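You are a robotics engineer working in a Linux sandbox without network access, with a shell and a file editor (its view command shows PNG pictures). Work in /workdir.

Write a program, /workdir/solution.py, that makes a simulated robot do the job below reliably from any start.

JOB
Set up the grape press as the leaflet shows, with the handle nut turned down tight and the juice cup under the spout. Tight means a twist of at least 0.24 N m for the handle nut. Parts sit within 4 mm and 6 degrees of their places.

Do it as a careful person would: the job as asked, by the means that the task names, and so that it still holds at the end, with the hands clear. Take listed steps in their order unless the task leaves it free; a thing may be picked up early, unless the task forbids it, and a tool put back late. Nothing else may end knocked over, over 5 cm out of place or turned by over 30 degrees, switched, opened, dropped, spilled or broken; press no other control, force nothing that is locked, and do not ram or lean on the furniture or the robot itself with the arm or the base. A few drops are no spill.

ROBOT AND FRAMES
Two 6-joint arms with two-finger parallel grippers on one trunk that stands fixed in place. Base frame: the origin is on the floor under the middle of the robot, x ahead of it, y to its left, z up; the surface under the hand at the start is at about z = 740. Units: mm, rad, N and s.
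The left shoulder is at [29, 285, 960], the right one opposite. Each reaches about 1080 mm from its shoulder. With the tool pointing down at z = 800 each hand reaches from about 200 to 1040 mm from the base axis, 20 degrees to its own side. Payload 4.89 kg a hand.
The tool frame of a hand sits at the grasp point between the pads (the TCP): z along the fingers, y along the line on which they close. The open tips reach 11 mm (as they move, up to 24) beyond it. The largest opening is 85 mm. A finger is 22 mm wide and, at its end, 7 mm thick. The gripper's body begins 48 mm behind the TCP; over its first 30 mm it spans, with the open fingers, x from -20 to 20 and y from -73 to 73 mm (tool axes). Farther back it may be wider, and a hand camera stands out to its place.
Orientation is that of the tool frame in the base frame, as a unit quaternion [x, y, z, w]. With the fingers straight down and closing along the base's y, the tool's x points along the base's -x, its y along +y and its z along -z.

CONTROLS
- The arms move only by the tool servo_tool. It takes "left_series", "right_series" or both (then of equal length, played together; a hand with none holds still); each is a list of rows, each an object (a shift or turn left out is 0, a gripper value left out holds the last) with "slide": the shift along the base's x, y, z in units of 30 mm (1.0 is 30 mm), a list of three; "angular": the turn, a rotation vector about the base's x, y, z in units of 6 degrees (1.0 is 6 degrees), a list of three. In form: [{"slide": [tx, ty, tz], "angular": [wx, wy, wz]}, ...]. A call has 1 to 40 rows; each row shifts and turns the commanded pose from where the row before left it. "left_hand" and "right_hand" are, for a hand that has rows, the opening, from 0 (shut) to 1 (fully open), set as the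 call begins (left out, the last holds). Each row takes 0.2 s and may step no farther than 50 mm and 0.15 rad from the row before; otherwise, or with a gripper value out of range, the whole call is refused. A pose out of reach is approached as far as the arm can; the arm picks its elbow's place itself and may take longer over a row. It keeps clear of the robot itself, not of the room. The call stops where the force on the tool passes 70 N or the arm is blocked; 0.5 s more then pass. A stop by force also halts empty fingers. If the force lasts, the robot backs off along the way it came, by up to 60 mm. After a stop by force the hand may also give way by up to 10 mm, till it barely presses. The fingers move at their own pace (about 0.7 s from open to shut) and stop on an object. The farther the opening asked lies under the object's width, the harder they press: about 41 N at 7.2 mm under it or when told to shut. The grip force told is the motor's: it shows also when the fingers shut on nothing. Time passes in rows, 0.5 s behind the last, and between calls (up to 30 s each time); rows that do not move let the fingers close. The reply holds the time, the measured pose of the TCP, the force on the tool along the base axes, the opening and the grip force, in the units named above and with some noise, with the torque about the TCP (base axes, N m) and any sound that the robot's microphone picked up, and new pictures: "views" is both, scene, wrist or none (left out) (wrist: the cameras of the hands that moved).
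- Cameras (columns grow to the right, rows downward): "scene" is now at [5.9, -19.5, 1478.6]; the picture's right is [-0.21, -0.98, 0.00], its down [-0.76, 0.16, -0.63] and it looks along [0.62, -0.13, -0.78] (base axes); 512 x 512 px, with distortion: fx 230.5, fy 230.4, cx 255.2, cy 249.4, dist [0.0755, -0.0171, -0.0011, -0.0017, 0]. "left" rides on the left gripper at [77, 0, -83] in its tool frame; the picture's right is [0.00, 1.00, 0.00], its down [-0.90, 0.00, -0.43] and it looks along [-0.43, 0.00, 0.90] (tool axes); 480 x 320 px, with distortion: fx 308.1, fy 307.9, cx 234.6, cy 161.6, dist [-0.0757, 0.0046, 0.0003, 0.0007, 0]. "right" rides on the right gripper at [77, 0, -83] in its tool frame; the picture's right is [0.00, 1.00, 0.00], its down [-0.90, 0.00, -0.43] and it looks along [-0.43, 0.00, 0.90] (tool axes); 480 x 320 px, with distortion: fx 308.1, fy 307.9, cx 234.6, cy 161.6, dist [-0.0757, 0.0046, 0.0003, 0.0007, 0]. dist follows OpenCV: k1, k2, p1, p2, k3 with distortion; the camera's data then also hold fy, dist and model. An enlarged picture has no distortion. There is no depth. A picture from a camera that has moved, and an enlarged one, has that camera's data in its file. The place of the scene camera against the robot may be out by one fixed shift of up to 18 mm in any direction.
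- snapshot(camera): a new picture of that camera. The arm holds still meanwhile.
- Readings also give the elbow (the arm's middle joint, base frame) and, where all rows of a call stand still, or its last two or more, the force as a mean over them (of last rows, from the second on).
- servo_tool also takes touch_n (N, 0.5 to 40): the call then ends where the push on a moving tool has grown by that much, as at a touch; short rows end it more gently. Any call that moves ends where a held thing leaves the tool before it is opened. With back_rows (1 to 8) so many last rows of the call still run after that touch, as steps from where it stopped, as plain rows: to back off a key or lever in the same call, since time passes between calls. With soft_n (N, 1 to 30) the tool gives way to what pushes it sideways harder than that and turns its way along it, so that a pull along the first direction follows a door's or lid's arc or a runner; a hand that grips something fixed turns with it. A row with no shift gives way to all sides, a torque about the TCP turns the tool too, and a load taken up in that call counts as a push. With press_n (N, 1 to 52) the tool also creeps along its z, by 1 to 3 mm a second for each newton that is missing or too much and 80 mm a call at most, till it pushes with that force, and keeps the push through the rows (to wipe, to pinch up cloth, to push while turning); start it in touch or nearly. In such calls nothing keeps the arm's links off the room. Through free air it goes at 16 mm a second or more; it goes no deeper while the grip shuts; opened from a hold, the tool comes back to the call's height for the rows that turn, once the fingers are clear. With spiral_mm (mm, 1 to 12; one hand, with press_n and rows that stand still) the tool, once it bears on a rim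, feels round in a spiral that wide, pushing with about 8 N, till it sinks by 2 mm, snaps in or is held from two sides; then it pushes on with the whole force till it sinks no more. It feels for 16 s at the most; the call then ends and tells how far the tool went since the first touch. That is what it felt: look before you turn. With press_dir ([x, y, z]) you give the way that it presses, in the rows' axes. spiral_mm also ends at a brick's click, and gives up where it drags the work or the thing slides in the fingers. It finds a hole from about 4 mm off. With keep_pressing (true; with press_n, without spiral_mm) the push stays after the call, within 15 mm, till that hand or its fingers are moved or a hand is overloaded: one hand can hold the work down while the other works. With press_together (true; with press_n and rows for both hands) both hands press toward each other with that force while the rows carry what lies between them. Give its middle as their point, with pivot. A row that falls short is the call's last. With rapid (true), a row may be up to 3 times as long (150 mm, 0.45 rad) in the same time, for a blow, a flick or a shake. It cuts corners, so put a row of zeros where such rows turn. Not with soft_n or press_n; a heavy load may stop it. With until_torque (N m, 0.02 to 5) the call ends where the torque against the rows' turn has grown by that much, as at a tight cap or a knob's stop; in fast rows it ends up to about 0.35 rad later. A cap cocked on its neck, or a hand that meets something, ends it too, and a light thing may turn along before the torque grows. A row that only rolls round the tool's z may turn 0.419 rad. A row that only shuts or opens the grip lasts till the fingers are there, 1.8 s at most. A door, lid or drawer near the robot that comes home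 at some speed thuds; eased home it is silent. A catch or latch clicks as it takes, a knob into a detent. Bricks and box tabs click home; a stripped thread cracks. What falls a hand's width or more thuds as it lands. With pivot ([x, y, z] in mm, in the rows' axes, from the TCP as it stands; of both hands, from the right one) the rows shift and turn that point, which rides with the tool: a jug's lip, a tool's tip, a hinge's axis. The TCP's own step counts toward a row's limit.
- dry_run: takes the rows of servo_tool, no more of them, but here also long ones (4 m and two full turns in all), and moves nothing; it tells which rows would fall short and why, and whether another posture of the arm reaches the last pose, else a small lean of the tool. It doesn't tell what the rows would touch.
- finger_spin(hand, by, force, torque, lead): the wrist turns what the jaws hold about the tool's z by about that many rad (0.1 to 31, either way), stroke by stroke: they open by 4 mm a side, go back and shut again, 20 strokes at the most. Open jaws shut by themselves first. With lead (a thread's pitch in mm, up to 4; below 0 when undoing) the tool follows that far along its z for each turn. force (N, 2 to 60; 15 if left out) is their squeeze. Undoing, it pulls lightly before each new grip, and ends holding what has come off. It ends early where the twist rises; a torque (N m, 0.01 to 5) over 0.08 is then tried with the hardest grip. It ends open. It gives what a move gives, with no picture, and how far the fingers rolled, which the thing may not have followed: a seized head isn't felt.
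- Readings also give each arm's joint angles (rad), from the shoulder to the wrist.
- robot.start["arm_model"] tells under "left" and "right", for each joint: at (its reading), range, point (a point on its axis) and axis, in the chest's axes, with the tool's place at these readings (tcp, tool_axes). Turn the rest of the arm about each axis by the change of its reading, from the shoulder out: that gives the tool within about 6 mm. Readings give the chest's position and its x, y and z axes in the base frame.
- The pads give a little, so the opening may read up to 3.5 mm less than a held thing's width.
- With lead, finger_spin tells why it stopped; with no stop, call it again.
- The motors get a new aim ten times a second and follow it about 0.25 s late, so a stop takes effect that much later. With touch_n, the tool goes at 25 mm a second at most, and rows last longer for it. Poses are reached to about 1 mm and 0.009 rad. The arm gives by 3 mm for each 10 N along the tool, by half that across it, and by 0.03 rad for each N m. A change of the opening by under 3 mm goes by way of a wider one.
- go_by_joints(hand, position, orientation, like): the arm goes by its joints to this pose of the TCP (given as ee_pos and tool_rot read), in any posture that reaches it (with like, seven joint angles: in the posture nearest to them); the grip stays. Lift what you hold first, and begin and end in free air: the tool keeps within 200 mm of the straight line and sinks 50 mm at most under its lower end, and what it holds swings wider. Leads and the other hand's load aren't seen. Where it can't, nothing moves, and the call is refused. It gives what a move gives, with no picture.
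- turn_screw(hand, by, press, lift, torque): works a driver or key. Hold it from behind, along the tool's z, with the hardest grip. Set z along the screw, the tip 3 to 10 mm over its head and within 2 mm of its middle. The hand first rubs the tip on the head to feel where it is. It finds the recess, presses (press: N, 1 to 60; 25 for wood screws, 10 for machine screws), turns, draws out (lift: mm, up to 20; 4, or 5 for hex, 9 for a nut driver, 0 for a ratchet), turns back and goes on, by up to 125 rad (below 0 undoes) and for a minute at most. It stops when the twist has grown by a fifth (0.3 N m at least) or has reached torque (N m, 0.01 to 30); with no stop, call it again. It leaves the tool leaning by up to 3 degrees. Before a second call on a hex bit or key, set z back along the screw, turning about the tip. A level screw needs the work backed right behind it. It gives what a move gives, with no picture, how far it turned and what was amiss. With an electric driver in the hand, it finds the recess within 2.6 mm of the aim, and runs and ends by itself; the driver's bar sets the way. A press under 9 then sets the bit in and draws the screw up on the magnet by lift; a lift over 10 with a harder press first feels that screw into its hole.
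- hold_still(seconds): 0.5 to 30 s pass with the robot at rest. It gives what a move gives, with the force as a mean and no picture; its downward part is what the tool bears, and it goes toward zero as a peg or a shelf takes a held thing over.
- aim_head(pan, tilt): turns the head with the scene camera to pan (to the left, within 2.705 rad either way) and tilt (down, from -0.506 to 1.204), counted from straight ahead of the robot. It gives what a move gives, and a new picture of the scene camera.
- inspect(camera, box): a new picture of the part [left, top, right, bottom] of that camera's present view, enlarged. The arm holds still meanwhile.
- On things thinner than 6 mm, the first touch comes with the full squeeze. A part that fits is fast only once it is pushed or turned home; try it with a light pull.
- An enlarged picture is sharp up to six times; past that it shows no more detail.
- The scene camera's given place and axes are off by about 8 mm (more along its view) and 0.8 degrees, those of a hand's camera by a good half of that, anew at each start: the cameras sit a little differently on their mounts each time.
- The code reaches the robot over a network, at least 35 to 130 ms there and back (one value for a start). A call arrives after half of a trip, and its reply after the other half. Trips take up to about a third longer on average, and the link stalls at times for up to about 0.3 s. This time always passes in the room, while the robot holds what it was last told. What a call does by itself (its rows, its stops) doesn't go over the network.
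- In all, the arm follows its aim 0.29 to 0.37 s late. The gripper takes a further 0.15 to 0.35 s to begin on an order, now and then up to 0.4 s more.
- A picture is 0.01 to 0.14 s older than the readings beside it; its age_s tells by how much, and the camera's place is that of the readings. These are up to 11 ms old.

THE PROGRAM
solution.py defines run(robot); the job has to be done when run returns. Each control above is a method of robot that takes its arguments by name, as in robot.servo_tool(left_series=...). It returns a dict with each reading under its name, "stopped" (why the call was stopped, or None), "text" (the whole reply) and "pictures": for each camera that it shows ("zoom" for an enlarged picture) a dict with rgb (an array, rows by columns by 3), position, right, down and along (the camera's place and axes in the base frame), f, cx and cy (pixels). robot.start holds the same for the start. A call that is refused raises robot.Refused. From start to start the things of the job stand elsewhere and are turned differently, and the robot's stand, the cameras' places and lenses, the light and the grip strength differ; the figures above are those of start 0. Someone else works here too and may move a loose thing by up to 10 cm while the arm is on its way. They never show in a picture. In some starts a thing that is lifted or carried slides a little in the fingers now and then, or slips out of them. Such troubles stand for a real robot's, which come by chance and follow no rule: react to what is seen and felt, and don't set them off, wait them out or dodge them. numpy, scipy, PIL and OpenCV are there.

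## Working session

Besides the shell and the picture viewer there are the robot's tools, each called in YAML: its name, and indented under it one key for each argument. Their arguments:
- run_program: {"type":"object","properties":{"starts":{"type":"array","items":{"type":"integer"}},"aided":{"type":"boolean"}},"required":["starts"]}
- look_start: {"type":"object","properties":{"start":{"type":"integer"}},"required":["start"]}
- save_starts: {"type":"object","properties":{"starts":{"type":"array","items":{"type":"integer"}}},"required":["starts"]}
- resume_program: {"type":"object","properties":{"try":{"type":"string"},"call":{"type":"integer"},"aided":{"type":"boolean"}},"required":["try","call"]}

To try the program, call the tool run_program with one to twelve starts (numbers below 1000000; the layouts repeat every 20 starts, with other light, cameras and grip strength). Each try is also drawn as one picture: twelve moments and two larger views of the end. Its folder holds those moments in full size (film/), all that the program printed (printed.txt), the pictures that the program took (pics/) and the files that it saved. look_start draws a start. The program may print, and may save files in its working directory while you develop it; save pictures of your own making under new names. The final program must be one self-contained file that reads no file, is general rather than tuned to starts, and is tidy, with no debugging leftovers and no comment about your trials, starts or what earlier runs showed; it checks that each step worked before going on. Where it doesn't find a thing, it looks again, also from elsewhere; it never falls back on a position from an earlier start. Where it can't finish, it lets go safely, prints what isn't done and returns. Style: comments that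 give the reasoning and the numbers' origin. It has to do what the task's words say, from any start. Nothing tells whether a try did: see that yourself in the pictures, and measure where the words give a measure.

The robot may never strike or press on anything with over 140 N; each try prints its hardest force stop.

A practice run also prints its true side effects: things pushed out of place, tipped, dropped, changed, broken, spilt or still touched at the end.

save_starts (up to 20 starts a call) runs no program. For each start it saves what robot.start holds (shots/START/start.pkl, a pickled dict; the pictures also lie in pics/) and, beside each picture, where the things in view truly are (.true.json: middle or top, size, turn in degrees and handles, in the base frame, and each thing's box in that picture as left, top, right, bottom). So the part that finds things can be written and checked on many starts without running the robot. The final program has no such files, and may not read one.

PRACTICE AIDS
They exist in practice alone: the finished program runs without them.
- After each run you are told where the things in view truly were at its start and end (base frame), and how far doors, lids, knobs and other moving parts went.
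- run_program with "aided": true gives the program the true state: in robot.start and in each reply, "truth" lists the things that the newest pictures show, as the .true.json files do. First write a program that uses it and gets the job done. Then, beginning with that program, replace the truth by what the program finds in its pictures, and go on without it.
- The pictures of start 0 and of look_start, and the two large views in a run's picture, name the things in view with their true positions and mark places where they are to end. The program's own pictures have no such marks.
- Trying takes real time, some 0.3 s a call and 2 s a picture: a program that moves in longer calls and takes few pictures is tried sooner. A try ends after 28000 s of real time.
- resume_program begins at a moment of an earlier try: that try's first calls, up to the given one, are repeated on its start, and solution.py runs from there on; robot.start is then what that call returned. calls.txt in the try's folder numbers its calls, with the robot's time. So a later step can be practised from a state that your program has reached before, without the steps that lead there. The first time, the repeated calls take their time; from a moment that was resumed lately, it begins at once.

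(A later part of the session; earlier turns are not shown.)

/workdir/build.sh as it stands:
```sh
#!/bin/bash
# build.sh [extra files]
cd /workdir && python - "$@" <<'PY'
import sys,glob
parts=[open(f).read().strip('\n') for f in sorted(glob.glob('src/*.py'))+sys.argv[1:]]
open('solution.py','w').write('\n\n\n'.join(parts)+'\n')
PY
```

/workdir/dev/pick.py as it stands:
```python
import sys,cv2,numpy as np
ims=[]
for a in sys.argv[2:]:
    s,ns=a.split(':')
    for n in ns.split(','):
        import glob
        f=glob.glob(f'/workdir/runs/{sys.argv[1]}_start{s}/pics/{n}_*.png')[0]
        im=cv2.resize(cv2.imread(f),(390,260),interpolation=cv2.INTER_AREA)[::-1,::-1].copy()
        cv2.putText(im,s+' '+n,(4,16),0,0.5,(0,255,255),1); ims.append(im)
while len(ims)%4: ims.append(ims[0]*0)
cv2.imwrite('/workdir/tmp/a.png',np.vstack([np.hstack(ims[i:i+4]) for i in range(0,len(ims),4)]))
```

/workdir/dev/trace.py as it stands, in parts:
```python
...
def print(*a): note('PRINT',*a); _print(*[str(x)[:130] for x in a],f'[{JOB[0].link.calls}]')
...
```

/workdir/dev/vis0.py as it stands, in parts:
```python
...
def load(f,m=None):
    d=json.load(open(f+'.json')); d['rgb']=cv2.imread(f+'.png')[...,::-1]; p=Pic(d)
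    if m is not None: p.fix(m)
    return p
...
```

View /workdir/tmp/a.png

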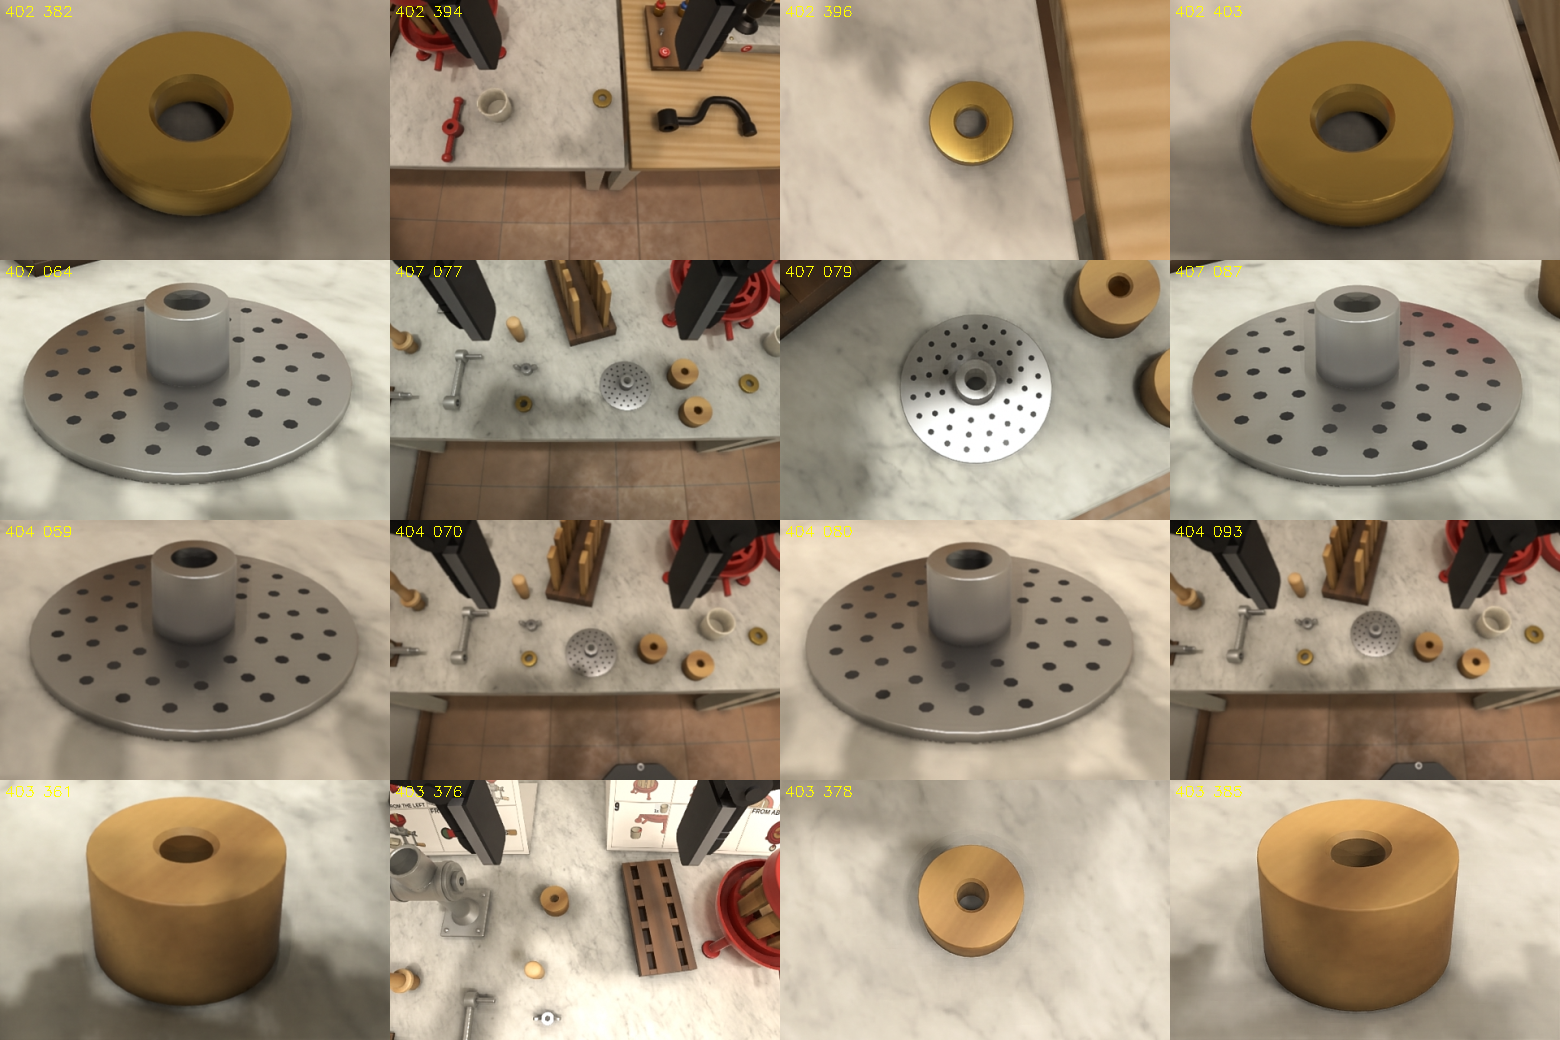

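run_program:
  starts: [410,411,412,413,414,415,416,417,418,419]

```text
start 410: the program ran to its end; ended at 1115 s after 499 calls; force stops 0; side effects: none; picture: runs/043_start410/film.png
truly, at the start (base frame, mm): strainer disc middle [598.0, 152.0, 752.0], turned -101.0 degrees; pressing plate middle [648.0, -320.0, 771.0], turned 175.0 degrees; oak spacer middle [865.0, 245.0, 755.0], turned 120.0 degrees; oak spacer middle [614.0, -58.0, 755.0], turned 90.0 degrees; thrust washer middle [538.0, -355.0, 744.0], turned 117.0 degrees; oak stave middle [695.0, 151.0, 801.0], turned -180.0 degrees; oak stave middle [735.0, 151.0, 801.0], turned -180.0 degrees; oak stave middle [775.0, 151.0, 801.0], turned -180.0 degrees; oak stave middle [815.0, 151.0, 801.0], turned -180.0 degrees; oak stave middle [855.0, 151.0, 801.0], turned -180.0 degrees; oak stave middle [695.0, 99.0, 801.0], turned -180.0 degrees; oak stave middle [735.0, 99.0, 801.0], turned -180.0 degrees; oak stave middle [775.0, 99.0, 801.0], turned -180.0 degrees; oak stave middle [815.0, 99.0, 801.0], turned -180.0 degrees; oak stave middle [855.0, 99.0, 801.0], turned -180.0 degrees; basket hoop middle [804.0, -371.0, 751.0], turned 175.0 degrees
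truly, at the end (base frame, mm): strainer disc middle [781.0, -90.0, 812.0], turned -122.0 degrees; pressing plate middle [779.0, -90.0, 855.0], turned -175.0 degrees; oak spacer middle [779.0, -90.0, 931.0], turned 89.0 degrees; oak spacer middle [781.0, -90.0, 901.0], turned 90.0 degrees; thrust washer middle [780.0, -90.0, 950.0], turned 147.0 degrees; oak stave middle [836.0, -108.0, 855.0], turned -108.0 degrees; oak stave middle [724.0, -72.0, 855.0], turned 72.0 degrees; oak stave middle [745.0, -43.0, 855.0], turned -144.0 degrees; oak stave middle [746.0, -138.0, 855.0], turned 144.0 degrees; oak stave middle [814.0, -138.0, 855.0], turned -144.0 degrees; oak stave middle [836.0, -72.0, 855.0], turned 108.0 degrees; oak stave middle [780.0, -149.0, 855.0], turned 180.0 degrees; oak stave middle [724.0, -108.0, 855.0], turned 108.0 degrees; oak stave middle [815.0, -42.0, 855.0], turned 144.0 degrees; basket hoop middle [780.0, -91.0, 901.0], turned -157.0 degrees; juice cup middle [655.0, -89.0, 761.0], turned 3.0 degrees
The handle nut holds 0.58 N m.
The press is set up.

start 411: the program ran to its end; ended at 1101 s after 398 calls; force stops 0; side effects: none; picture: runs/043_start411/film.png
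truly, at the start (base frame, mm): strainer disc middle [489.0, 137.0, 752.0], turned 175.0 degrees; pressing plate middle [561.0, -323.0, 771.0], turned 106.0 degrees; oak spacer middle [464.0, 32.0, 755.0], turned 115.0 degrees; oak spacer middle [488.0, -59.0, 755.0], turned 104.0 degrees; thrust washer middle [438.0, -138.0, 744.0], turned 20.0 degrees; oak stave middle [588.0, 197.0, 801.0], turned 178.0 degrees; oak stave middle [628.0, 195.0, 801.0], turned 178.0 degrees; oak stave middle [668.0, 194.0, 801.0], turned 178.0 degrees; oak stave middle [708.0, 192.0, 801.0], turned 178.0 degrees; oak stave middle [748.0, 191.0, 801.0], turned 178.0 degrees; oak stave middle [586.0, 145.0, 801.0], turned 178.0 degrees; oak stave middle [626.0, 144.0, 801.0], turned 178.0 degrees; oak stave middle [666.0, 142.0, 801.0], turned 178.0 degrees; oak stave middle [706.0, 140.0, 801.0], turned 178.0 degrees; oak stave middle [746.0, 139.0, 801.0], turned 178.0 degrees; basket hoop middle [715.0, -317.0, 751.0], turned 85.0 degrees
truly, at the end (base frame, mm): strainer disc middle [681.0, -90.0, 812.0], turned 164.0 degrees; pressing plate middle [680.0, -90.0, 855.0], turned 126.0 degrees; oak spacer middle [464.0, 32.0, 755.0], turned 115.0 degrees; oak spacer middle [488.0, -59.0, 755.0], turned 104.0 degrees; thrust washer middle [438.0, -138.0, 744.0], turned 20.0 degrees; oak stave middle [736.0, -108.0, 855.0], turned -108.0 degrees; oak stave middle [645.0, -42.0, 855.0], turned -144.0 degrees; oak stave middle [736.0, -72.0, 855.0], turned -72.0 degrees; oak stave middle [680.0, -149.0, 855.0], turned -180.0 degrees; oak stave middle [715.0, -42.0, 855.0], turned 144.0 degrees; oak stave middle [715.0, -138.0, 855.0], turned -144.0 degrees; oak stave middle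 [624.0, -72.0, 855.0], turned -108.0 degrees; oak stave middle [624.0, -108.0, 855.0], turned 108.0 degrees; oak stave middle [708.0, 196.0, 769.0], turned 7.0 degrees; oak stave middle [680.0, -31.0, 855.0], turned 180.0 degrees; basket hoop middle [715.0, -317.0, 751.0], turned 85.0 degrees
oak stave: the fingers have closed on less than they held
oak stave: it lay at [753. -17. 745.], tipped by 90 degrees
oak stave: it is not where it was seen
oak stave: the hand met something on its way to where it lies
oak stave: the hand met something on its way to where it lies
oak stave: the hand met something on its way to where it lies
oak stave: the hand met something on its way to where it lies
oak stave: the hand met something on its way to where it lies
oak stave: the hand met something on its way to where it lies
oak stave: the hand met something on its way to where it lies
oak stave: the hand met something on its way to where it lies
Stopped: 10 tries with the oak stave failed. Not done: staves, hoop, spacers, washer, handle nut, cup.

start 412: the program ran to its end; ended at 1648 s after 482 calls; force stops 0; side effects: gp nut on the floor; picture: runs/043_start412/film.png
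truly, at the start (base frame, mm): strainer disc middle [587.0, 209.0, 752.0], turned 86.0 degrees; pressing plate middle [645.0, -289.0, 771.0], turned 96.0 degrees; oak spacer middle [581.0, 113.0, 755.0], turned 81.0 degrees; oak spacer middle [567.0, 5.0, 755.0], turned -83.0 degrees; thrust washer middle [609.0, -61.0, 744.0], turned 18.0 degrees; oak stave middle [715.0, 261.0, 801.0], turned 155.0 degrees; oak stave middle [751.0, 244.0, 801.0], turned 155.0 degrees; oak stave middle [787.0, 227.0, 801.0], turned 155.0 degrees; oak stave middle [824.0, 211.0, 801.0], turned 155.0 degrees; oak stave middle [860.0, 194.0, 801.0], turned 155.0 degrees; oak stave middle [693.0, 214.0, 801.0], turned 155.0 degrees; oak stave middle [729.0, 197.0, 801.0], turned 155.0 degrees; oak stave middle [766.0, 180.0, 801.0], turned 155.0 degrees; oak stave middle [802.0, 163.0, 801.0], turned 155.0 degrees; oak stave middle [838.0, 147.0, 801.0], turned 155.0 degrees; basket hoop middle [846.0, -255.0, 751.0], turned 90.0 degrees
truly, at the end (base frame, mm): pressing plate middle [780.0, -40.0, 855.0], turned 115.0 degrees; oak spacer middle [780.0, -41.0, 931.0], turned 61.0 degrees; oak spacer middle [780.0, -41.0, 901.0], turned -93.0 degrees; thrust washer middle [779.0, -40.0, 950.0], turned 18.0 degrees; oak stave middle [815.0, -88.0, 855.0], turned -144.0 degrees; oak stave middle [836.0, -22.0, 855.0], turned 108.0 degrees; oak stave middle [724.0, -58.0, 855.0], turned 108.0 degrees; oak stave middle [814.0, 8.0, 855.0], turned 144.0 degrees; oak stave middle [724.0, -22.0, 855.0], turned 72.0 degrees; oak stave middle [745.0, 8.0, 855.0], turned -144.0 degrees; oak stave middle [780.0, -99.0, 855.0], turned -180.0 degrees; oak stave middle [745.0, -88.0, 855.0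], turned 144.0 degrees; basket hoop middle [779.0, -41.0, 901.0], turned 104.0 degrees; juice cup middle [667.0, -175.0, 761.0], turned 115.0 degrees; handle nut middle [359.0, -228.0, 11.0], turned 129.0 degrees; swan spout middle [595.0, -512.0, 753.0], turned 153.0 degrees
handle nut: the fingers have closed on less than they held
Stopped: the handle nut was not found again. Not done: handle nut, cup.

start 413: the program ran to its end; ended at 1091 s after 494 calls; force stops 0; side effects: none; picture: runs/043_start413/film.png
truly, at the start (base frame, mm): strainer disc middle [616.0, 216.0, 752.0], turned 134.0 degrees; pressing plate middle [714.0, -206.0, 771.0], turned 84.0 degrees; oak spacer middle [854.0, 352.0, 755.0], turned -110.0 degrees; oak spacer middle [585.0, 59.0, 755.0], turned -151.0 degrees; thrust washer middle [616.0, -37.0, 744.0], turned 45.0 degrees; oak stave middle [726.0, 265.0, 801.0], turned 175.0 degrees; oak stave middle [766.0, 261.0, 801.0], turned 175.0 degrees; oak stave middle [806.0, 257.0, 801.0], turned 175.0 degrees; oak stave middle [846.0, 253.0, 801.0], turned 175.0 degrees; oak stave middle [886.0, 249.0, 801.0], turned 175.0 degrees; oak stave middle [721.0, 213.0, 801.0], turned 175.0 degrees; oak stave middle [761.0, 209.0, 801.0], turned 175.0 degrees; oak stave middle [801.0, 205.0, 801.0], turned 175.0 degrees; oak stave middle [841.0, 201.0, 801.0], turned 175.0 degrees; oak stave middle [881.0, 198.0, 801.0], turned 175.0 degrees; basket hoop middle [865.0, -189.0, 751.0], turned 81.0 degrees
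truly, at the end (base frame, mm): pressing plate middle [829.0, 10.0, 855.0], turned 104.0 degrees; oak spacer middle [830.0, 9.0, 931.0], turned -123.0 degrees; oak spacer middle [830.0, 10.0, 901.0], turned -161.0 degrees; thrust washer middle [829.0, 10.0, 950.0], turned 55.0 degrees; oak stave middle [865.0, -38.0, 855.0], turned -144.0 degrees; oak stave middle [886.0, 28.0, 855.0], turned 108.0 degrees; oak stave middle [774.0, -8.0, 855.0], turned 108.0 degrees; oak stave middle [864.0, 58.0, 855.0], turned 144.0 degrees; oak stave middle [795.0, -38.0, 855.0], turned 144.0 degrees; oak stave middle [886.0, -8.0, 855.0], turned -108.0 degrees; oak stave middle [774.0, 28.0, 855.0], turned -108.0 degrees; oak stave middle [795.0, 58.0, 855.0], turned -144.0 degrees; oak stave middle [830.0, -49.0, 855.0], turned -180.0 degrees; oak stave middle [830.0, 69.0, 855.0], turned 180.0 degrees; basket hoop middle [830.0, 9.0, 901.0], turned 85.0 degrees; juice cup middle [704.0, 10.0, 761.0], turned 103.0 degrees
oak spacer: the fingers have closed on less than they held
The handle nut holds 0.64 N m.
The press is set up.

start 414: the program ran to its end; ended at 1128 s after 485 calls; force stops 0; side effects: none; picture: runs/043_start414/film.png
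truly, at the start (base frame, mm): strainer disc middle [571.0, 46.0, 752.0], turned 90.0 degrees; pressing plate middle [661.0, -409.0, 771.0], turned 86.0 degrees; oak spacer middle [608.0, -61.0, 755.0], turned 100.0 degrees; oak spacer middle [606.0, -148.0, 755.0], turned 64.0 degrees; thrust washer middle [596.0, -242.0, 744.0], turned -1.0 degrees; oak stave middle [725.0, 28.0, 801.0], turned 171.0 degrees; oak stave middle [764.0, 21.0, 801.0], turned 171.0 degrees; oak stave middle [804.0, 15.0, 801.0], turned 171.0 degrees; oak stave middle [843.0, 9.0, 801.0], turned 171.0 degrees; oak stave middle [883.0, 3.0, 801.0], turned 171.0 degrees; oak stave middle [717.0, -24.0, 801.0], turned 171.0 degrees; oak stave middle [756.0, -30.0, 801.0], turned 171.0 degrees; oak stave middle [796.0, -36.0, 801.0], turned 171.0 degrees; oak stave middle [835.0, -42.0, 801.0], turned 171.0 degrees; oak stave middle [875.0, -48.0, 801.0], turned 171.0 degrees; basket hoop middle [848.0, -394.0, 751.0], turned 86.0 degrees
truly, at the end (base frame, mm): strainer disc middle [780.0, -190.0, 812.0], turned 70.0 degrees; pressing plate middle [780.0, -190.0, 855.0], turned 114.0 degrees; oak spacer middle [781.0, -190.0, 931.0], turned 89.0 degrees; oak spacer middle [780.0, -190.0, 901.0], turned 64.0 degrees; thrust washer middle [779.0, -190.0, 950.0], turned 38.0 degrees; oak stave middle [724.0, -208.0, 855.0], turned 108.0 degrees; oak stave middle [836.0, -208.0, 855.0], turned -108.0 degrees; oak stave middle [814.0, -143.0, 855.0], turned 144.0 degrees; oak stave middle [746.0, -142.0, 855.0], turned -144.0 degrees; oak stave middle [780.0, -249.0, 855.0], turned -180.0 degrees; oak stave middle [836.0, -172.0, 855.0], turned 108.0 degrees; oak stave middle [724.0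, -171.0, 855.0], turned -108.0 degrees; oak stave middle [745.0, -237.0, 855.0], turned 144.0 degrees; oak stave middle [815.0, -237.0, 855.0], turned -144.0 degrees; oak stave middle [780.0, -131.0, 855.0], turned 180.0 degrees; basket hoop middle [778.0, -190.0, 901.0], turned 104.0 degrees
basket hoop: the hand met something 5 mm over it
basket hoop: it is not where it was seen
The handle nut holds 0.59 N m.
The press is set up.

start 415: the program ran to its end; ended at 1064 s after 446 calls; force stops 0; side effects: none; picture: runs/043_start415/film.png
truly, at the start (base frame, mm): strainer disc middle [453.0, 158.0, 752.0], turned 91.0 degrees; pressing plate middle [477.0, -335.0, 771.0], turned 104.0 degrees; oak spacer middle [430.0, 53.0, 755.0], turned 103.0 degrees; oak spacer middle [510.0, 50.0, 755.0], turned 100.0 degrees; thrust washer middle [423.0, -116.0, 744.0], turned -75.0 degrees; oak stave middle [568.0, 173.0, 801.0], turned -173.0 degrees; oak stave middle [607.0, 178.0, 801.0], turned -173.0 degrees; oak stave middle [647.0, 183.0, 801.0], turned -173.0 degrees; oak stave middle [687.0, 188.0, 801.0], turned -173.0 degrees; oak stave middle [726.0, 193.0, 801.0], turned -173.0 degrees; oak stave middle [574.0, 121.0, 801.0], turned -173.0 degrees; oak stave middle [614.0, 126.0, 801.0], turned -173.0 degrees; oak stave middle [654.0, 131.0, 801.0], turned -173.0 degrees; oak stave middle [693.0, 136.0, 801.0], turned -173.0 degrees; oak stave middle [733.0, 141.0, 801.0], turned -173.0 degrees; basket hoop middle [679.0, -301.0, 751.0], turned 74.0 degrees
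truly, at the end (base frame, mm): pressing plate middle [630.0, -91.0, 855.0], turned 124.0 degrees; oak spacer middle [630.0, -90.0, 901.0], turned 83.0 degrees; oak spacer middle [630.0, -90.0, 931.0], turned 90.0 degrees; thrust washer middle [629.0, -90.0, 950.0], turned -35.0 degrees; oak stave middle [665.0, -138.0, 855.0], turned -144.0 degrees; oak stave middle [686.0, -108.0, 855.0], turned -108.0 degrees; oak stave middle [686.0, -72.0, 855.0], turned 108.0 degrees; oak stave middle [630.0, -149.0, 855.0], turned -180.0 degrees; oak stave middle [665.0, -42.0, 855.0], turned 144.0 degrees; oak stave middle [574.0, -72.0, 855.0], turned -108.0 degrees; oak stave middle [595.0, -42.0, 855.0], turned -144.0 degrees; oak stave middle [574.0, -108.0, 855.0], turned 108.0 degrees; oak stave middle [630.0, -31.0, 855.0], turned -180.0 degrees; oak stave middle [595.0, -138.0, 855.0], turned 144.0 degrees; basket hoop middle [629.0, -90.0, 901.0], turned 90.0 degrees; juice cup middle [504.0, -90.0, 761.0], turned -148.0 degrees
The handle nut holds 0.59 N m.
The press is set up.

start 416: the program ran to its end; ended at 1053 s after 495 calls; force stops 0; side effects: none; picture: runs/043_start416/film.png
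truly, at the start (base frame, mm): strainer disc middle [464.0, 103.0, 752.0], turned -12.0 degrees; pressing plate middle [563.0, -356.0, 771.0], turned 92.0 degrees; oak spacer middle [460.0, 1.0, 755.0], turned 95.0 degrees; oak spacer middle [442.0, -107.0, 755.0], turned 64.0 degrees; thrust washer middle [518.0, -105.0, 744.0], turned -86.0 degrees; oak stave middle [627.0, 172.0, 801.0], turned 144.0 degrees; oak stave middle [660.0, 148.0, 801.0], turned 144.0 degrees; oak stave middle [692.0, 125.0, 801.0], turned 144.0 degrees; oak stave middle [724.0, 101.0, 801.0], turned 144.0 degrees; oak stave middle [757.0, 78.0, 801.0], turned 144.0 degrees; oak stave middle [597.0, 130.0, 801.0], turned 144.0 degrees; oak stave middle [629.0, 106.0, 801.0], turned 144.0 degrees; oak stave middle [661.0, 83.0, 801.0], turned 144.0 degrees; oak stave middle [694.0, 59.0, 801.0], turned 144.0 degrees; oak stave middle [726.0, 36.0, 801.0], turned 144.0 degrees; basket hoop middle [720.0, -354.0, 751.0], turned 91.0 degrees
truly, at the end (base frame, mm): strainer disc middle [680.0, -139.0, 812.0], turned -22.0 degrees; pressing plate middle [680.0, -140.0, 855.0], turned 111.0 degrees; oak spacer middle [680.0, -140.0, 931.0], turned 75.0 degrees; oak spacer middle [680.0, -141.0, 901.0], turned 54.0 degrees; oak stave middle [645.0, -92.0, 855.0], turned -144.0 degrees; oak stave middle [680.0, -199.0, 855.0], turned 180.0 degrees; oak stave middle [645.0, -188.0, 855.0], turned 144.0 degrees; oak stave middle [715.0, -187.0, 855.0], turned -144.0 degrees; oak stave middle [624.0, -122.0, 855.0], turned -108.0 degrees; oak stave middle [736.0, -122.0, 855.0], turned 108.0 degrees; oak stave middle [624.0, -158.0, 855.0], turned 108.0 degrees; basket hoop middle [679.0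, -141.0, 901.0], turned 105.0 degrees; juice cup middle [554.0, -141.0, 761.0], turned 92.0 degrees; handle nut middle [680.0, -140.0, 965.0], turned 152.0 degrees; white worm middle [470.0, 526.0, 766.0], turned 90.0 degrees; beech pusher middle [575.0, 450.0, 796.0], turned 90.0 degrees
The handle nut holds 0.58 N m.
The press is set up.

start 417: the program ran to its end; ended at 1064 s after 488 calls; force stops 0; side effects: none; picture: runs/043_start417/film.png
truly, at the start (base frame, mm): strainer disc middle [594.0, 261.0, 752.0], turned 41.0 degrees; pressing plate middle [647.0, -215.0, 771.0], turned 99.0 degrees; oak spacer middle [619.0, -23.0, 755.0], turned -89.0 degrees; oak spacer middle [591.0, 56.0, 755.0], turned 101.0 degrees; thrust washer middle [611.0, 139.0, 744.0], turned -129.0 degrees; oak stave middle [719.0, 290.0, 801.0], turned 167.0 degrees; oak stave middle [758.0, 281.0, 801.0], turned 167.0 degrees; oak stave middle [797.0, 272.0, 801.0], turned 167.0 degrees; oak stave middle [836.0, 264.0, 801.0], turned 167.0 degrees; oak stave middle [875.0, 255.0, 801.0], turned 167.0 degrees; oak stave middle [708.0, 239.0, 801.0], turned 167.0 degrees; oak stave middle [747.0, 230.0, 801.0], turned 167.0 degrees; oak stave middle [786.0, 222.0, 801.0], turned 167.0 degrees; oak stave middle [825.0, 213.0, 801.0], turned 167.0 degrees; oak stave middle [864.0, 204.0, 801.0], turned 167.0 degrees; basket hoop middle [822.0, -183.0, 751.0], turned 98.0 degrees
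truly, at the end (base frame, mm): pressing plate middle [780.0, 11.0, 855.0], turned 117.0 degrees; oak spacer middle [780.0, 10.0, 931.0], turned -40.0 degrees; oak spacer middle [781.0, 10.0, 901.0], turned 91.0 degrees; thrust washer middle [781.0, 10.0, 950.0], turned -150.0 degrees; oak stave middle [815.0, -38.0, 855.0], turned -144.0 degrees; oak stave middle [745.0, 58.0, 855.0], turned -144.0 degrees; oak stave middle [724.0, -8.0, 855.0], turned 108.0 degrees; oak stave middle [814.0, 58.0, 855.0], turned 144.0 degrees; oak stave middle [780.0, 69.0, 855.0], turned -180.0 degrees; oak stave middle [836.0, -8.0, 855.0], turned -108.0 degrees; oak stave middle [724.0, 28.0, 855.0], turned 72.0 degrees; oak stave middle [836.0, 28.0, 855.0], turned 108.0 degrees; oak stave middle [780.0, -49.0, 855.0], turned 180.0 degrees; oak stave middle [745.0, -38.0, 855.0], turned 144.0 degrees; basket hoop middle [779.0, 9.0, 901.0], turned 102.0 degrees; juice cup middle [655.0, 10.0, 761.0], turned 147.0 degrees
The handle nut holds 0.64 N m.
The press is set up.

start 418: the program ran to its end; ended at 1085 s after 457 calls; force stops 0; side effects: none; picture: runs/043_start418/film.png
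truly, at the start (base frame, mm): strainer disc middle [423.0, 180.0, 752.0], turned 89.0 degrees; pressing plate middle [494.0, -327.0, 771.0], turned 85.0 degrees; oak spacer middle [490.0, 54.0, 755.0], turned -106.0 degrees; oak spacer middle [423.0, -60.0, 755.0], turned 86.0 degrees; thrust washer middle [400.0, -145.0, 744.0], turned 157.0 degrees; oak stave middle [535.0, 183.0, 801.0], turned -179.0 degrees; oak stave middle [575.0, 183.0, 801.0], turned -179.0 degrees; oak stave middle [615.0, 184.0, 801.0], turned -179.0 degrees; oak stave middle [655.0, 185.0, 801.0], turned -179.0 degrees; oak stave middle [695.0, 186.0, 801.0], turned -179.0 degrees; oak stave middle [536.0, 131.0, 801.0], turned -179.0 degrees; oak stave middle [576.0, 131.0, 801.0], turned -179.0 degrees; oak stave middle [616.0, 132.0, 801.0], turned -179.0 degrees; oak stave middle [656.0, 133.0, 801.0], turned -179.0 degrees; oak stave middle [696.0, 134.0, 801.0], turned -179.0 degrees; basket hoop middle [649.0, -299.0, 751.0], turned 170.0 degrees
truly, at the end (base frame, mm): strainer disc middle [631.0, -90.0, 812.0], turned 49.0 degrees; pressing plate middle [630.0, -90.0, 855.0], turned 95.0 degrees; oak spacer middle [630.0, -91.0, 931.0], turned -126.0 degrees; oak spacer middle [630.0, -90.0, 901.0], turned 67.0 degrees; oak stave middle [665.0, -137.0, 855.0], turned -144.0 degrees; oak stave middle [574.0, -72.0, 855.0], turned -108.0 degrees; oak stave middle [686.0, -72.0, 855.0], turned -72.0 degrees; oak stave middle [574.0, -108.0, 855.0], turned -72.0 degrees; oak stave middle [664.0, -43.0, 855.0], turned 144.0 degrees; oak stave middle [595.0, -42.0, 855.0], turned -144.0 degrees; oak stave middle [630.0, -149.0, 855.0], turned -180.0 degrees; oak stave middle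 [595.0, -137.0, 855.0], turned 144.0 degrees; basket hoop middle [629.0, -91.0, 901.0], turned -173.0 degrees; juice cup middle [503.0, -89.0, 761.0], turned -5.0 degrees; handle nut middle [630.0, -90.0, 965.0], turned -19.0 degrees; beech pusher middle [525.0, 500.0, 796.0], turned 90.0 degrees
The handle nut holds 0.68 N m.
The press is set up.

start 419: the program ran to its end; ended at 1079 s after 498 calls; force stops 0; side effects: none; picture: runs/043_start419/film.png
truly, at the start (base frame, mm): strainer disc middle [634.0, 138.0, 752.0], turned -169.0 degrees; pressing plate middle [715.0, -323.0, 771.0], turned 86.0 degrees; oak spacer middle [617.0, 23.0, 755.0], turned -35.0 degrees; oak spacer middle [620.0, -58.0, 755.0], turned 92.0 degrees; thrust washer middle [605.0, -124.0, 744.0], turned -42.0 degrees; oak stave middle [767.0, 101.0, 801.0], turned 179.0 degrees; oak stave middle [807.0, 100.0, 801.0], turned 179.0 degrees; oak stave middle [847.0, 99.0, 801.0], turned 179.0 degrees; oak stave middle [887.0, 98.0, 801.0], turned 179.0 degrees; oak stave middle [927.0, 98.0, 801.0], turned 179.0 degrees; oak stave middle [766.0, 49.0, 801.0], turned 179.0 degrees; oak stave middle [806.0, 48.0, 801.0], turned 179.0 degrees; oak stave middle [846.0, 47.0, 801.0], turned 179.0 degrees; oak stave middle [886.0, 46.0, 801.0], turned 179.0 degrees; oak stave middle [926.0, 46.0, 801.0], turned 179.0 degrees; basket hoop middle [871.0, -302.0, 751.0], turned 96.0 degrees
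truly, at the end (base frame, mm): strainer disc middle [830.0, -90.0, 812.0], turned 170.0 degrees; pressing plate middle [830.0, -90.0, 855.0], turned 105.0 degrees; oak spacer middle [831.0, -90.0, 901.0], turned -36.0 degrees; oak spacer middle [830.0, -90.0, 931.0], turned 83.0 degrees; oak stave middle [886.0, -108.0, 855.0], turned -108.0 degrees; oak stave middle [774.0, -72.0, 855.0], turned -108.0 degrees; oak stave middle [796.0, -42.0, 855.0], turned -144.0 degrees; oak stave middle [865.0, -42.0, 855.0], turned 144.0 degrees; oak stave middle [795.0, -138.0, 855.0], turned 144.0 degrees; oak stave middle [865.0, -138.0, 855.0], turned -144.0 degrees; oak stave middle [886.0, -72.0, 855.0], turned 108.0 degrees; oak stave middle [830.0, -149.0, 855.0], turned 180.0 degrees; oak stave middle [774.0, -108.0, 855.0], turned 108.0 degrees; oak stave middle [830.0, -31.0, 855.0], turned -180.0 degrees; basket hoop middle [829.0, -90.0, 901.0], turned 102.0 degrees; juice cup middle [704.0, -89.0, 761.0], turned 95.0 degrees
The handle nut holds 0.60 N m.
The press is set up.
```

```bash
cd /workdir; md5sum solution.py; for s in 411 412; do echo $s; ls runs/043_start$s/pics/*.png | xargs -n1 basename | sed 's/.png//' | tr '\n' ' ' | cut -c1-2200; echo; ls runs/043_start$s/film | tr '\n' ' '; echo; done
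```

```text
f228ad5c3d7337fba250c390d1839485  solution.py
411
000_left 000_right 000_scene 004_scene 006_zoom 009_zoom 011_zoom 014_zoom 016_zoom 019_zoom 020_left 024_zoom 026_zoom 029_zoom 031_zoom 034_zoom 036_zoom 037_right 038_right 041_right 042_zoom 043_zoom 046_right 050_left 053_left 056_left 059_zoom 068_left 079_zoom 092_left 103_zoom 116_right 132_zoom 144_right 158_zoom 165_right 175_zoom 187_right 197_zoom 209_right 226_zoom 234_right 246_zoom 260_left 263_zoom 265_zoom 267_zoom 270_zoom 278_left 289_zoom 298_left 308_zoom 315_left 325_left 327_zoom 329_zoom 331_zoom 349_zoom 351_left 354_left 356_zoom 358_zoom 360_zoom 366_left 368_zoom 370_zoom 372_zoom 378_left 380_zoom 382_zoom 384_zoom 390_left 392_zoom 394_zoom 396_zoom 402_left 404_zoom 406_zoom 408_zoom 414_left 416_zoom 418_zoom 420_zoom 426_left 428_zoom 430_zoom 432_zoom 438_left 440_zoom 442_zoom 444_zoom 

00_0s.png 01_35s.png 02_70s.png 03_123s.png 04_167s.png 05_243s.png 06_307s.png 07_429s.png 08_542s.png 09_797s.png 10_944s.png 11_1101s.png 
412
000_left 000_right 000_scene 004_scene 006_zoom 009_zoom 011_zoom 014_zoom 016_zoom 019_zoom 020_left 024_zoom 026_zoom 029_zoom 031_zoom 034_zoom 036_zoom 037_right 038_right 041_right 042_zoom 043_zoom 046_right 050_left 053_left 056_left 059_zoom 069_left 080_zoom 089_left 100_zoom 111_right 123_zoom 131_left 140_zoom 149_left 158_zoom 166_left 174_zoom 181_left 190_zoom 199_left 207_zoom 214_left 222_zoom 229_left 240_zoom 247_left 260_zoom 267_left 281_zoom 289_right 296_right 301_zoom 308_right 317_zoom 324_right 332_zoom 340_right 350_zoom 360_right 362_zoom 364_zoom 367_zoom 369_zoom 371_zoom 374_zoom 376_zoom 378_zoom 381_zoom 383_right 385_zoom 388_zoom 390_zoom 392_zoom 394_zoom 397_zoom 399_zoom 401_zoom 403_zoom 406_right 408_zoom 410_zoom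 412_zoom 415_left 418_zoom 420_zoom 422_zoom 426_zoom 428_zoom 430_zoom 432_left 436_zoom 438_zoom 440_zoom 443_zoom 446_right 449_zoom 451_zoom 453_zoom 455_zoom 457_zoom 459_zoom 462_zoom 464_zoom 466_zoom 469_left 471_zoom 473_zoom 475_zoom 478_zoom 480_zoom 482_zoom 484_zoom 486_zoom 488_zoom 492_right 494_right 496_zoom 498_zoom 500_zoom 502_zoom 504_zoom 506_zoom 509_right 512_left 514_left 517_right 520_left 523_right 525_right 527_right 530_left 533_left 536_right 539_left 

00_0s.png 01_36s.png 02_109s.png 03_169s.png 04_237s.png 05_333s.png 06_526s.png 07_727s.png 08_899s.png 09_1111s.png 10_1436s.png 11_1648s.png 
```

View /workdir/runs/043_start412/film.png

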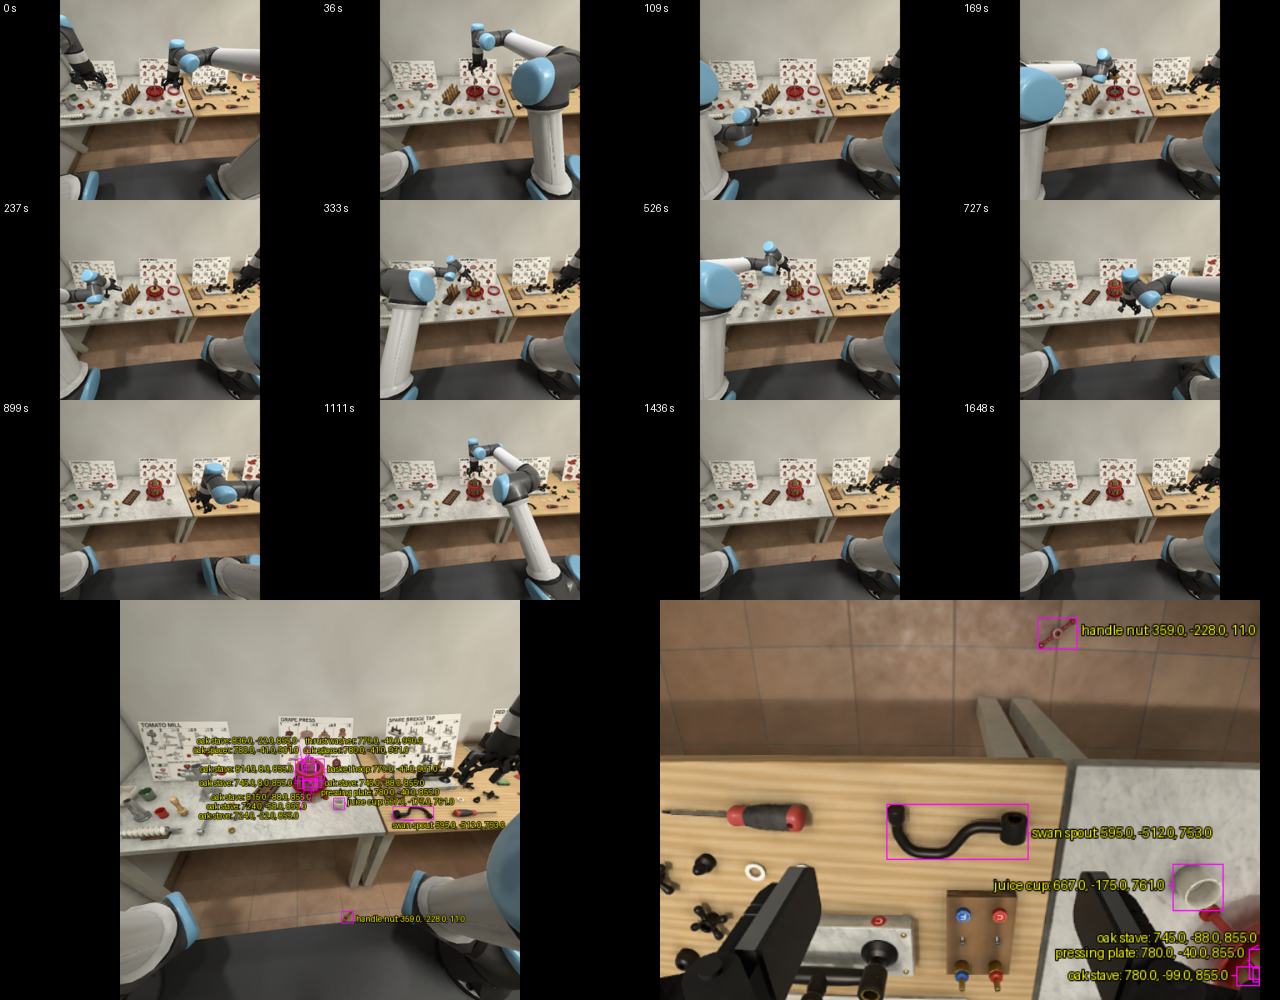

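```bash
cd /workdir && grep -n "" runs/043_start412/calls.txt | sed -n 305,325p | cut -c1-120; python dev/pick.py 043 412:350,360 411:246,260,263,265,267,289,325,327,329,331,349,351,354,356,358,360,438,444; python - <<'E'
import json
for f in ['412/pics/350_zoom','412/pics/360_right','411/pics/246_zoom','411/pics/260_left','411/pics/349_zoom']:
    d=json.load(open('/workdir/runs/043_start'+f+'.json')); print(f,{k:d[k] for k in d if k in('position','along','clock','age_s')})
E
```

```text
305:305 692.5 s servo_tool
306:306 692.6 s inspect
307:307 694.7 s servo_tool
308:308 698.0 s servo_tool
309:309 699.2 s servo_tool
310:310 701.4 s servo_tool
311:311 703.0 s servo_tool
312:312 705.0 s servo_tool
313:313 706.6 s servo_tool
314:314 708.8 s servo_tool
315:315 712.4 s servo_tool
316:316 712.5 s snapshot
317:317 718.9 s servo_tool
318:318 719.0 s inspect
319:319 722.2 s servo_tool
320:320 722.4 s inspect
321:321 727.2 s servo_tool
322:322 727.4 s inspect
323:323 760.4 s servo_tool
324:324 760.5 s inspect
325:325 763.7 s servo_tool
412/pics/350_zoom {'position': [512.8, -388.1, 910.4], 'along': [0.1137, 0.5401, -0.8338], 'age_s': 0.027}
412/pics/360_right {'position': [392.6, -234.9, 1163.2], 'along': [0.3376, 0.0041, -0.9413], 'age_s': 0.019}
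411/pics/246_zoom {'position': [572.3, 143.1, 948.1], 'along': [0.8764, -0.0305, -0.4807], 'age_s': 0.097}
411/pics/260_left {'position': [636.5, 12.4, 1161.8], 'along': [0.3442, -0.0047, -0.9389], 'age_s': 0.078}
411/pics/349_zoom {'position': [569.9, 150.7, 950.6], 'along': [0.8777, -0.0696, -0.4742], 'age_s': 0.102}
```

View /workdir/tmp/a.png

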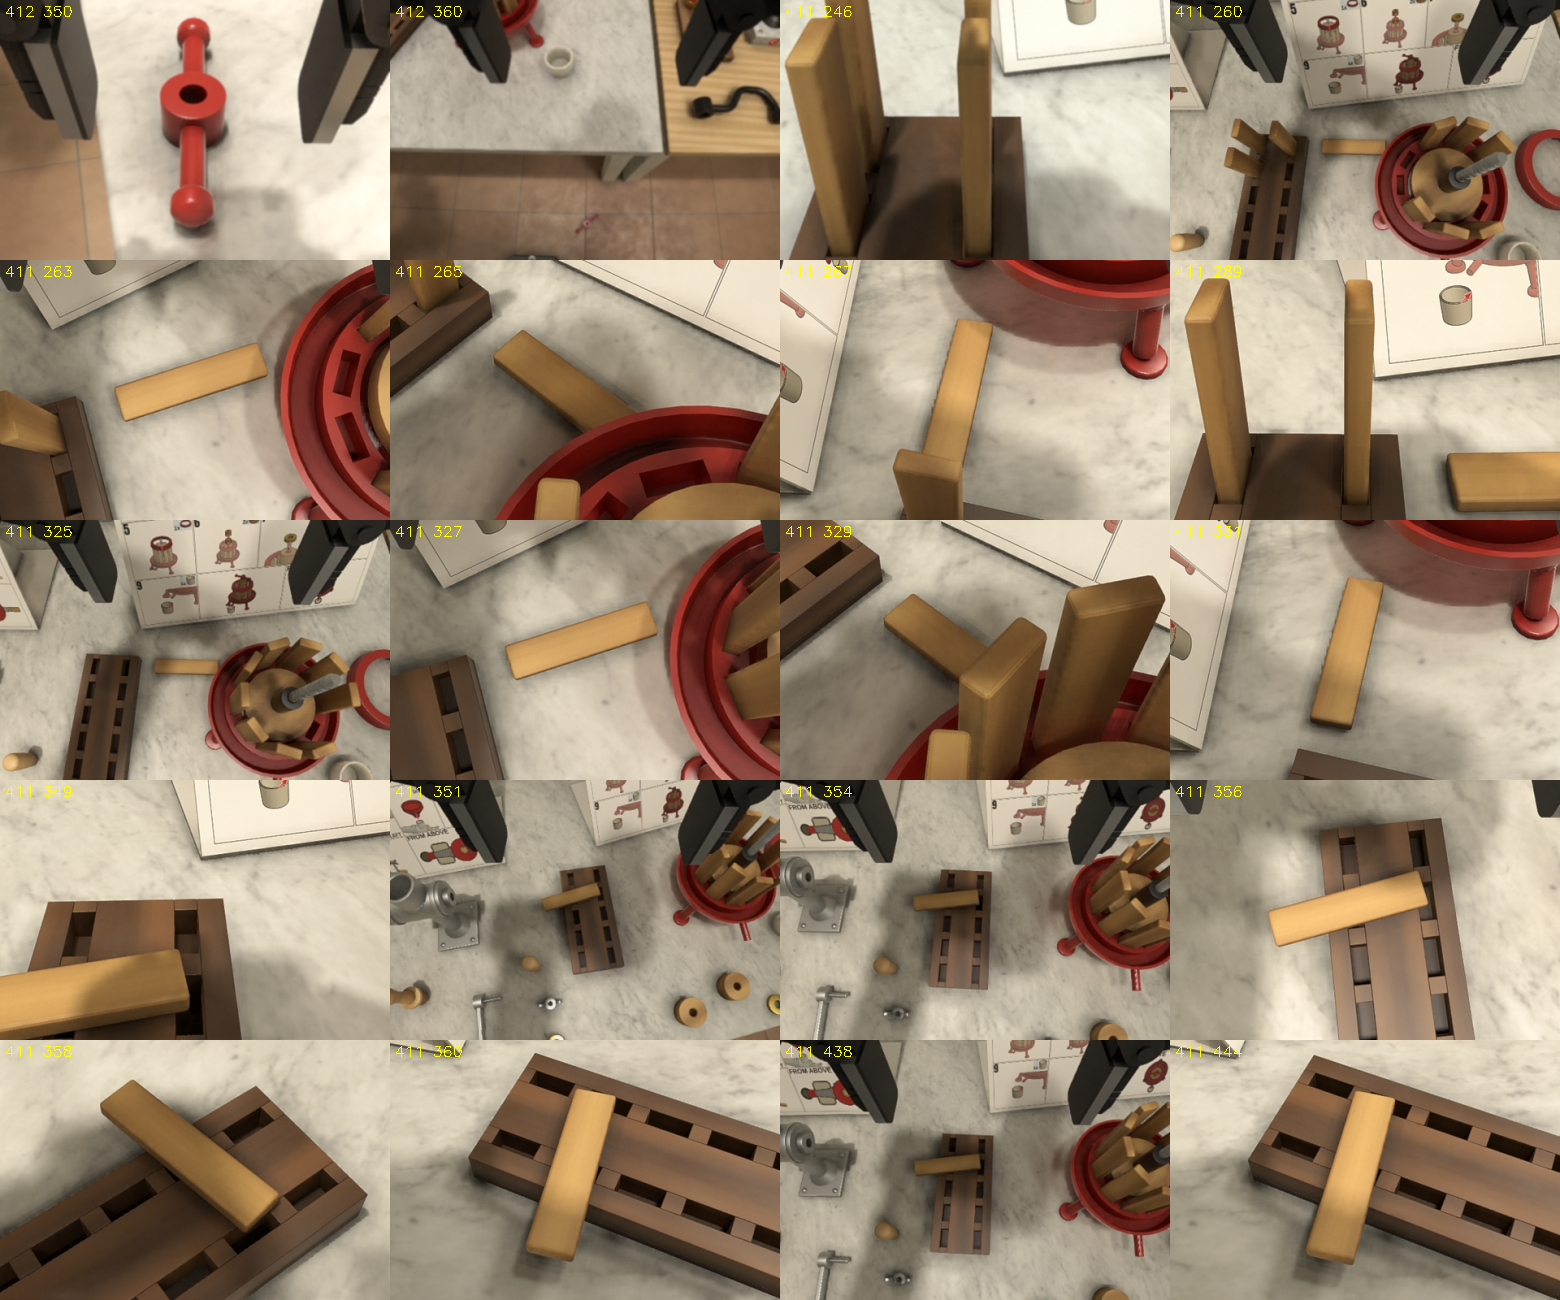

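```bash
cd /workdir && ./build.sh dev/trace.py && sed -n 283,312p runs/043_start411/calls.txt | tr '\n' ';'; cat dev/tr.sh; cat dev/show.py
```

```text
283 621.5 s servo_tool;284 621.6 s snapshot;285 623.8 s servo_tool;286 623.9 s inspect;287 627.1 s servo_tool;288 627.2 s inspect;289 632.0 s servo_tool;290 632.2 s inspect;291 659.8 s servo_tool;292 668.4 s servo_tool;293 669.5 s servo_tool;294 670.7 s servo_tool;295 672.0 s servo_tool;296 673.2 s servo_tool;297 674.4 s servo_tool;298 676.3 s servo_tool;299 681.1 s servo_tool;300 689.6 s servo_tool;301 691.2 s servo_tool;302 693.2 s servo_tool;303 695.0 s servo_tool;304 697.1 s servo_tool;305 702.1 s servo_tool;306 702.2 s inspect;307 704.9 s servo_tool;308 704.9 s snapshot;309 713.5 s servo_tool;310 715.1 s servo_tool;311 715.2 s snapshot;312 717.0 s servo_tool;#!/bin/bash
# tr.sh run [from-pattern]
f=$(ls -d /workdir/runs/$1*|tail -1)/trace.txt
sed -e 's/stopped in row \([0-9]*\) ([a-z]* hand): the force on the tool changed by as much as was asked; the commanded pose now lies on the row.s line, as far along as the tool got/TOUCH\1/' $f | cut -c1-${W:-260}
exec(open('/workdir/dev/lib.py').read())
import re
# show.py run pattern [max] [cols] [scale]
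ims=[]; KINDS={k.name:k for k in [*GRIPS,RACK]}
sc=float(sys.argv[5]) if len(sys.argv)>5 else 1
for d in sorted(glob.glob(f'/workdir/runs/{sys.argv[1]}')):
  for t,k in pickle.load(open(d+'/log.pkl','rb')):
    if 'pic' in k and re.search(sys.argv[2],t):
        p=Picture(k['pic'])
        im=cv2.resize(np.ascontiguousarray(p.rgb[...,::-1]).astype(np.uint8),None,fx=sc,fy=sc,interpolation=cv2.INTER_AREA if sc<1 else cv2.INTER_CUBIC)
        if 'kind' in k and k['kind'] in KINDS:
            o=KINDS[k['kind']].outline(k['R'].T@(p.p-k['place'])).placed(k['place'],k['R']).points
            if k.get('balls') is not None: o=o[unhidden(p,o,k['balls'])]
            for u,v in (p.project(o)+0.5)*sc-0.5:
                if -5<u<2000 and -5<v<2000: cv2.circle(im,(int(round(u)),int(round(v))),1 if sc>=0.8 else 0,(0,255,0),-1)
        if im.shape[0]!=im.shape[1]: im=im[::-1,::-1].copy()
        cv2.putText(im,d.split('start')[1]+t[:34]+(f" q{k['q']:.2f}" if 'q' in k else ''),(2,12),0,0.42,(255,0,255)); ims.append(im)
grid(ims[:int(sys.argv[3]) if len(sys.argv)>3 else 9],int(sys.argv[4]) if len(sys.argv)>4 else 3)
print(len(ims))
```

run_program:
  starts: [411]
  aided: true

```text
start 411: the program ran to its end; ended at 1070 s after 475 calls; force stops 0; side effects: none; picture: runs/044_start411/film.png
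truly, at the start (base frame, mm): strainer disc middle [489.0, 137.0, 752.0], turned 175.0 degrees; pressing plate middle [561.0, -323.0, 771.0], turned 106.0 degrees; oak spacer middle [464.0, 32.0, 755.0], turned 115.0 degrees; oak spacer middle [488.0, -59.0, 755.0], turned 104.0 degrees; thrust washer middle [438.0, -138.0, 744.0], turned 20.0 degrees; oak stave middle [588.0, 197.0, 801.0], turned 178.0 degrees; oak stave middle [628.0, 195.0, 801.0], turned 178.0 degrees; oak stave middle [668.0, 194.0, 801.0], turned 178.0 degrees; oak stave middle [708.0, 192.0, 801.0], turned 178.0 degrees; oak stave middle [748.0, 191.0, 801.0], turned 178.0 degrees; oak stave middle [586.0, 145.0, 801.0], turned 178.0 degrees; oak stave middle [626.0, 144.0, 801.0], turned 178.0 degrees; oak stave middle [666.0, 142.0, 801.0], turned 178.0 degrees; oak stave middle [706.0, 140.0, 801.0], turned 178.0 degrees; oak stave middle [746.0, 139.0, 801.0], turned 178.0 degrees; basket hoop middle [715.0, -317.0, 751.0], turned 85.0 degrees
truly, at the end (base frame, mm): strainer disc middle [680.0, -91.0, 812.0], turned 165.0 degrees; pressing plate middle [681.0, -90.0, 855.0], turned 134.0 degrees; oak spacer middle [681.0, -90.0, 901.0], turned 94.0 degrees; oak spacer middle [680.0, -91.0, 931.0], turned 94.0 degrees; oak stave middle [645.0, -42.0, 855.0], turned -144.0 degrees; oak stave middle [736.0, -72.0, 855.0], turned -72.0 degrees; oak stave middle [646.0, -138.0, 855.0], turned 144.0 degrees; oak stave middle [715.0, -138.0, 855.0], turned -144.0 degrees; oak stave middle [624.0, -72.0, 855.0], turned -108.0 degrees; oak stave middle [624.0, -108.0, 855.0], turned 108.0 degrees; oak stave middle [680.0, -149.0, 855.0], turned 180.0 degrees; oak stave middle [715.0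, -42.0, 855.0], turned 144.0 degrees; basket hoop middle [680.0, -90.0, 901.0], turned 100.0 degrees; juice cup middle [555.0, -89.0, 761.0], turned 90.0 degrees; handle nut middle [680.0, -90.0, 965.0], turned -20.0 degrees; white worm middle [470.0, 576.0, 766.0], turned 90.0 degrees
The handle nut holds 0.79 N m. [455]
The press is set up. [474]
```

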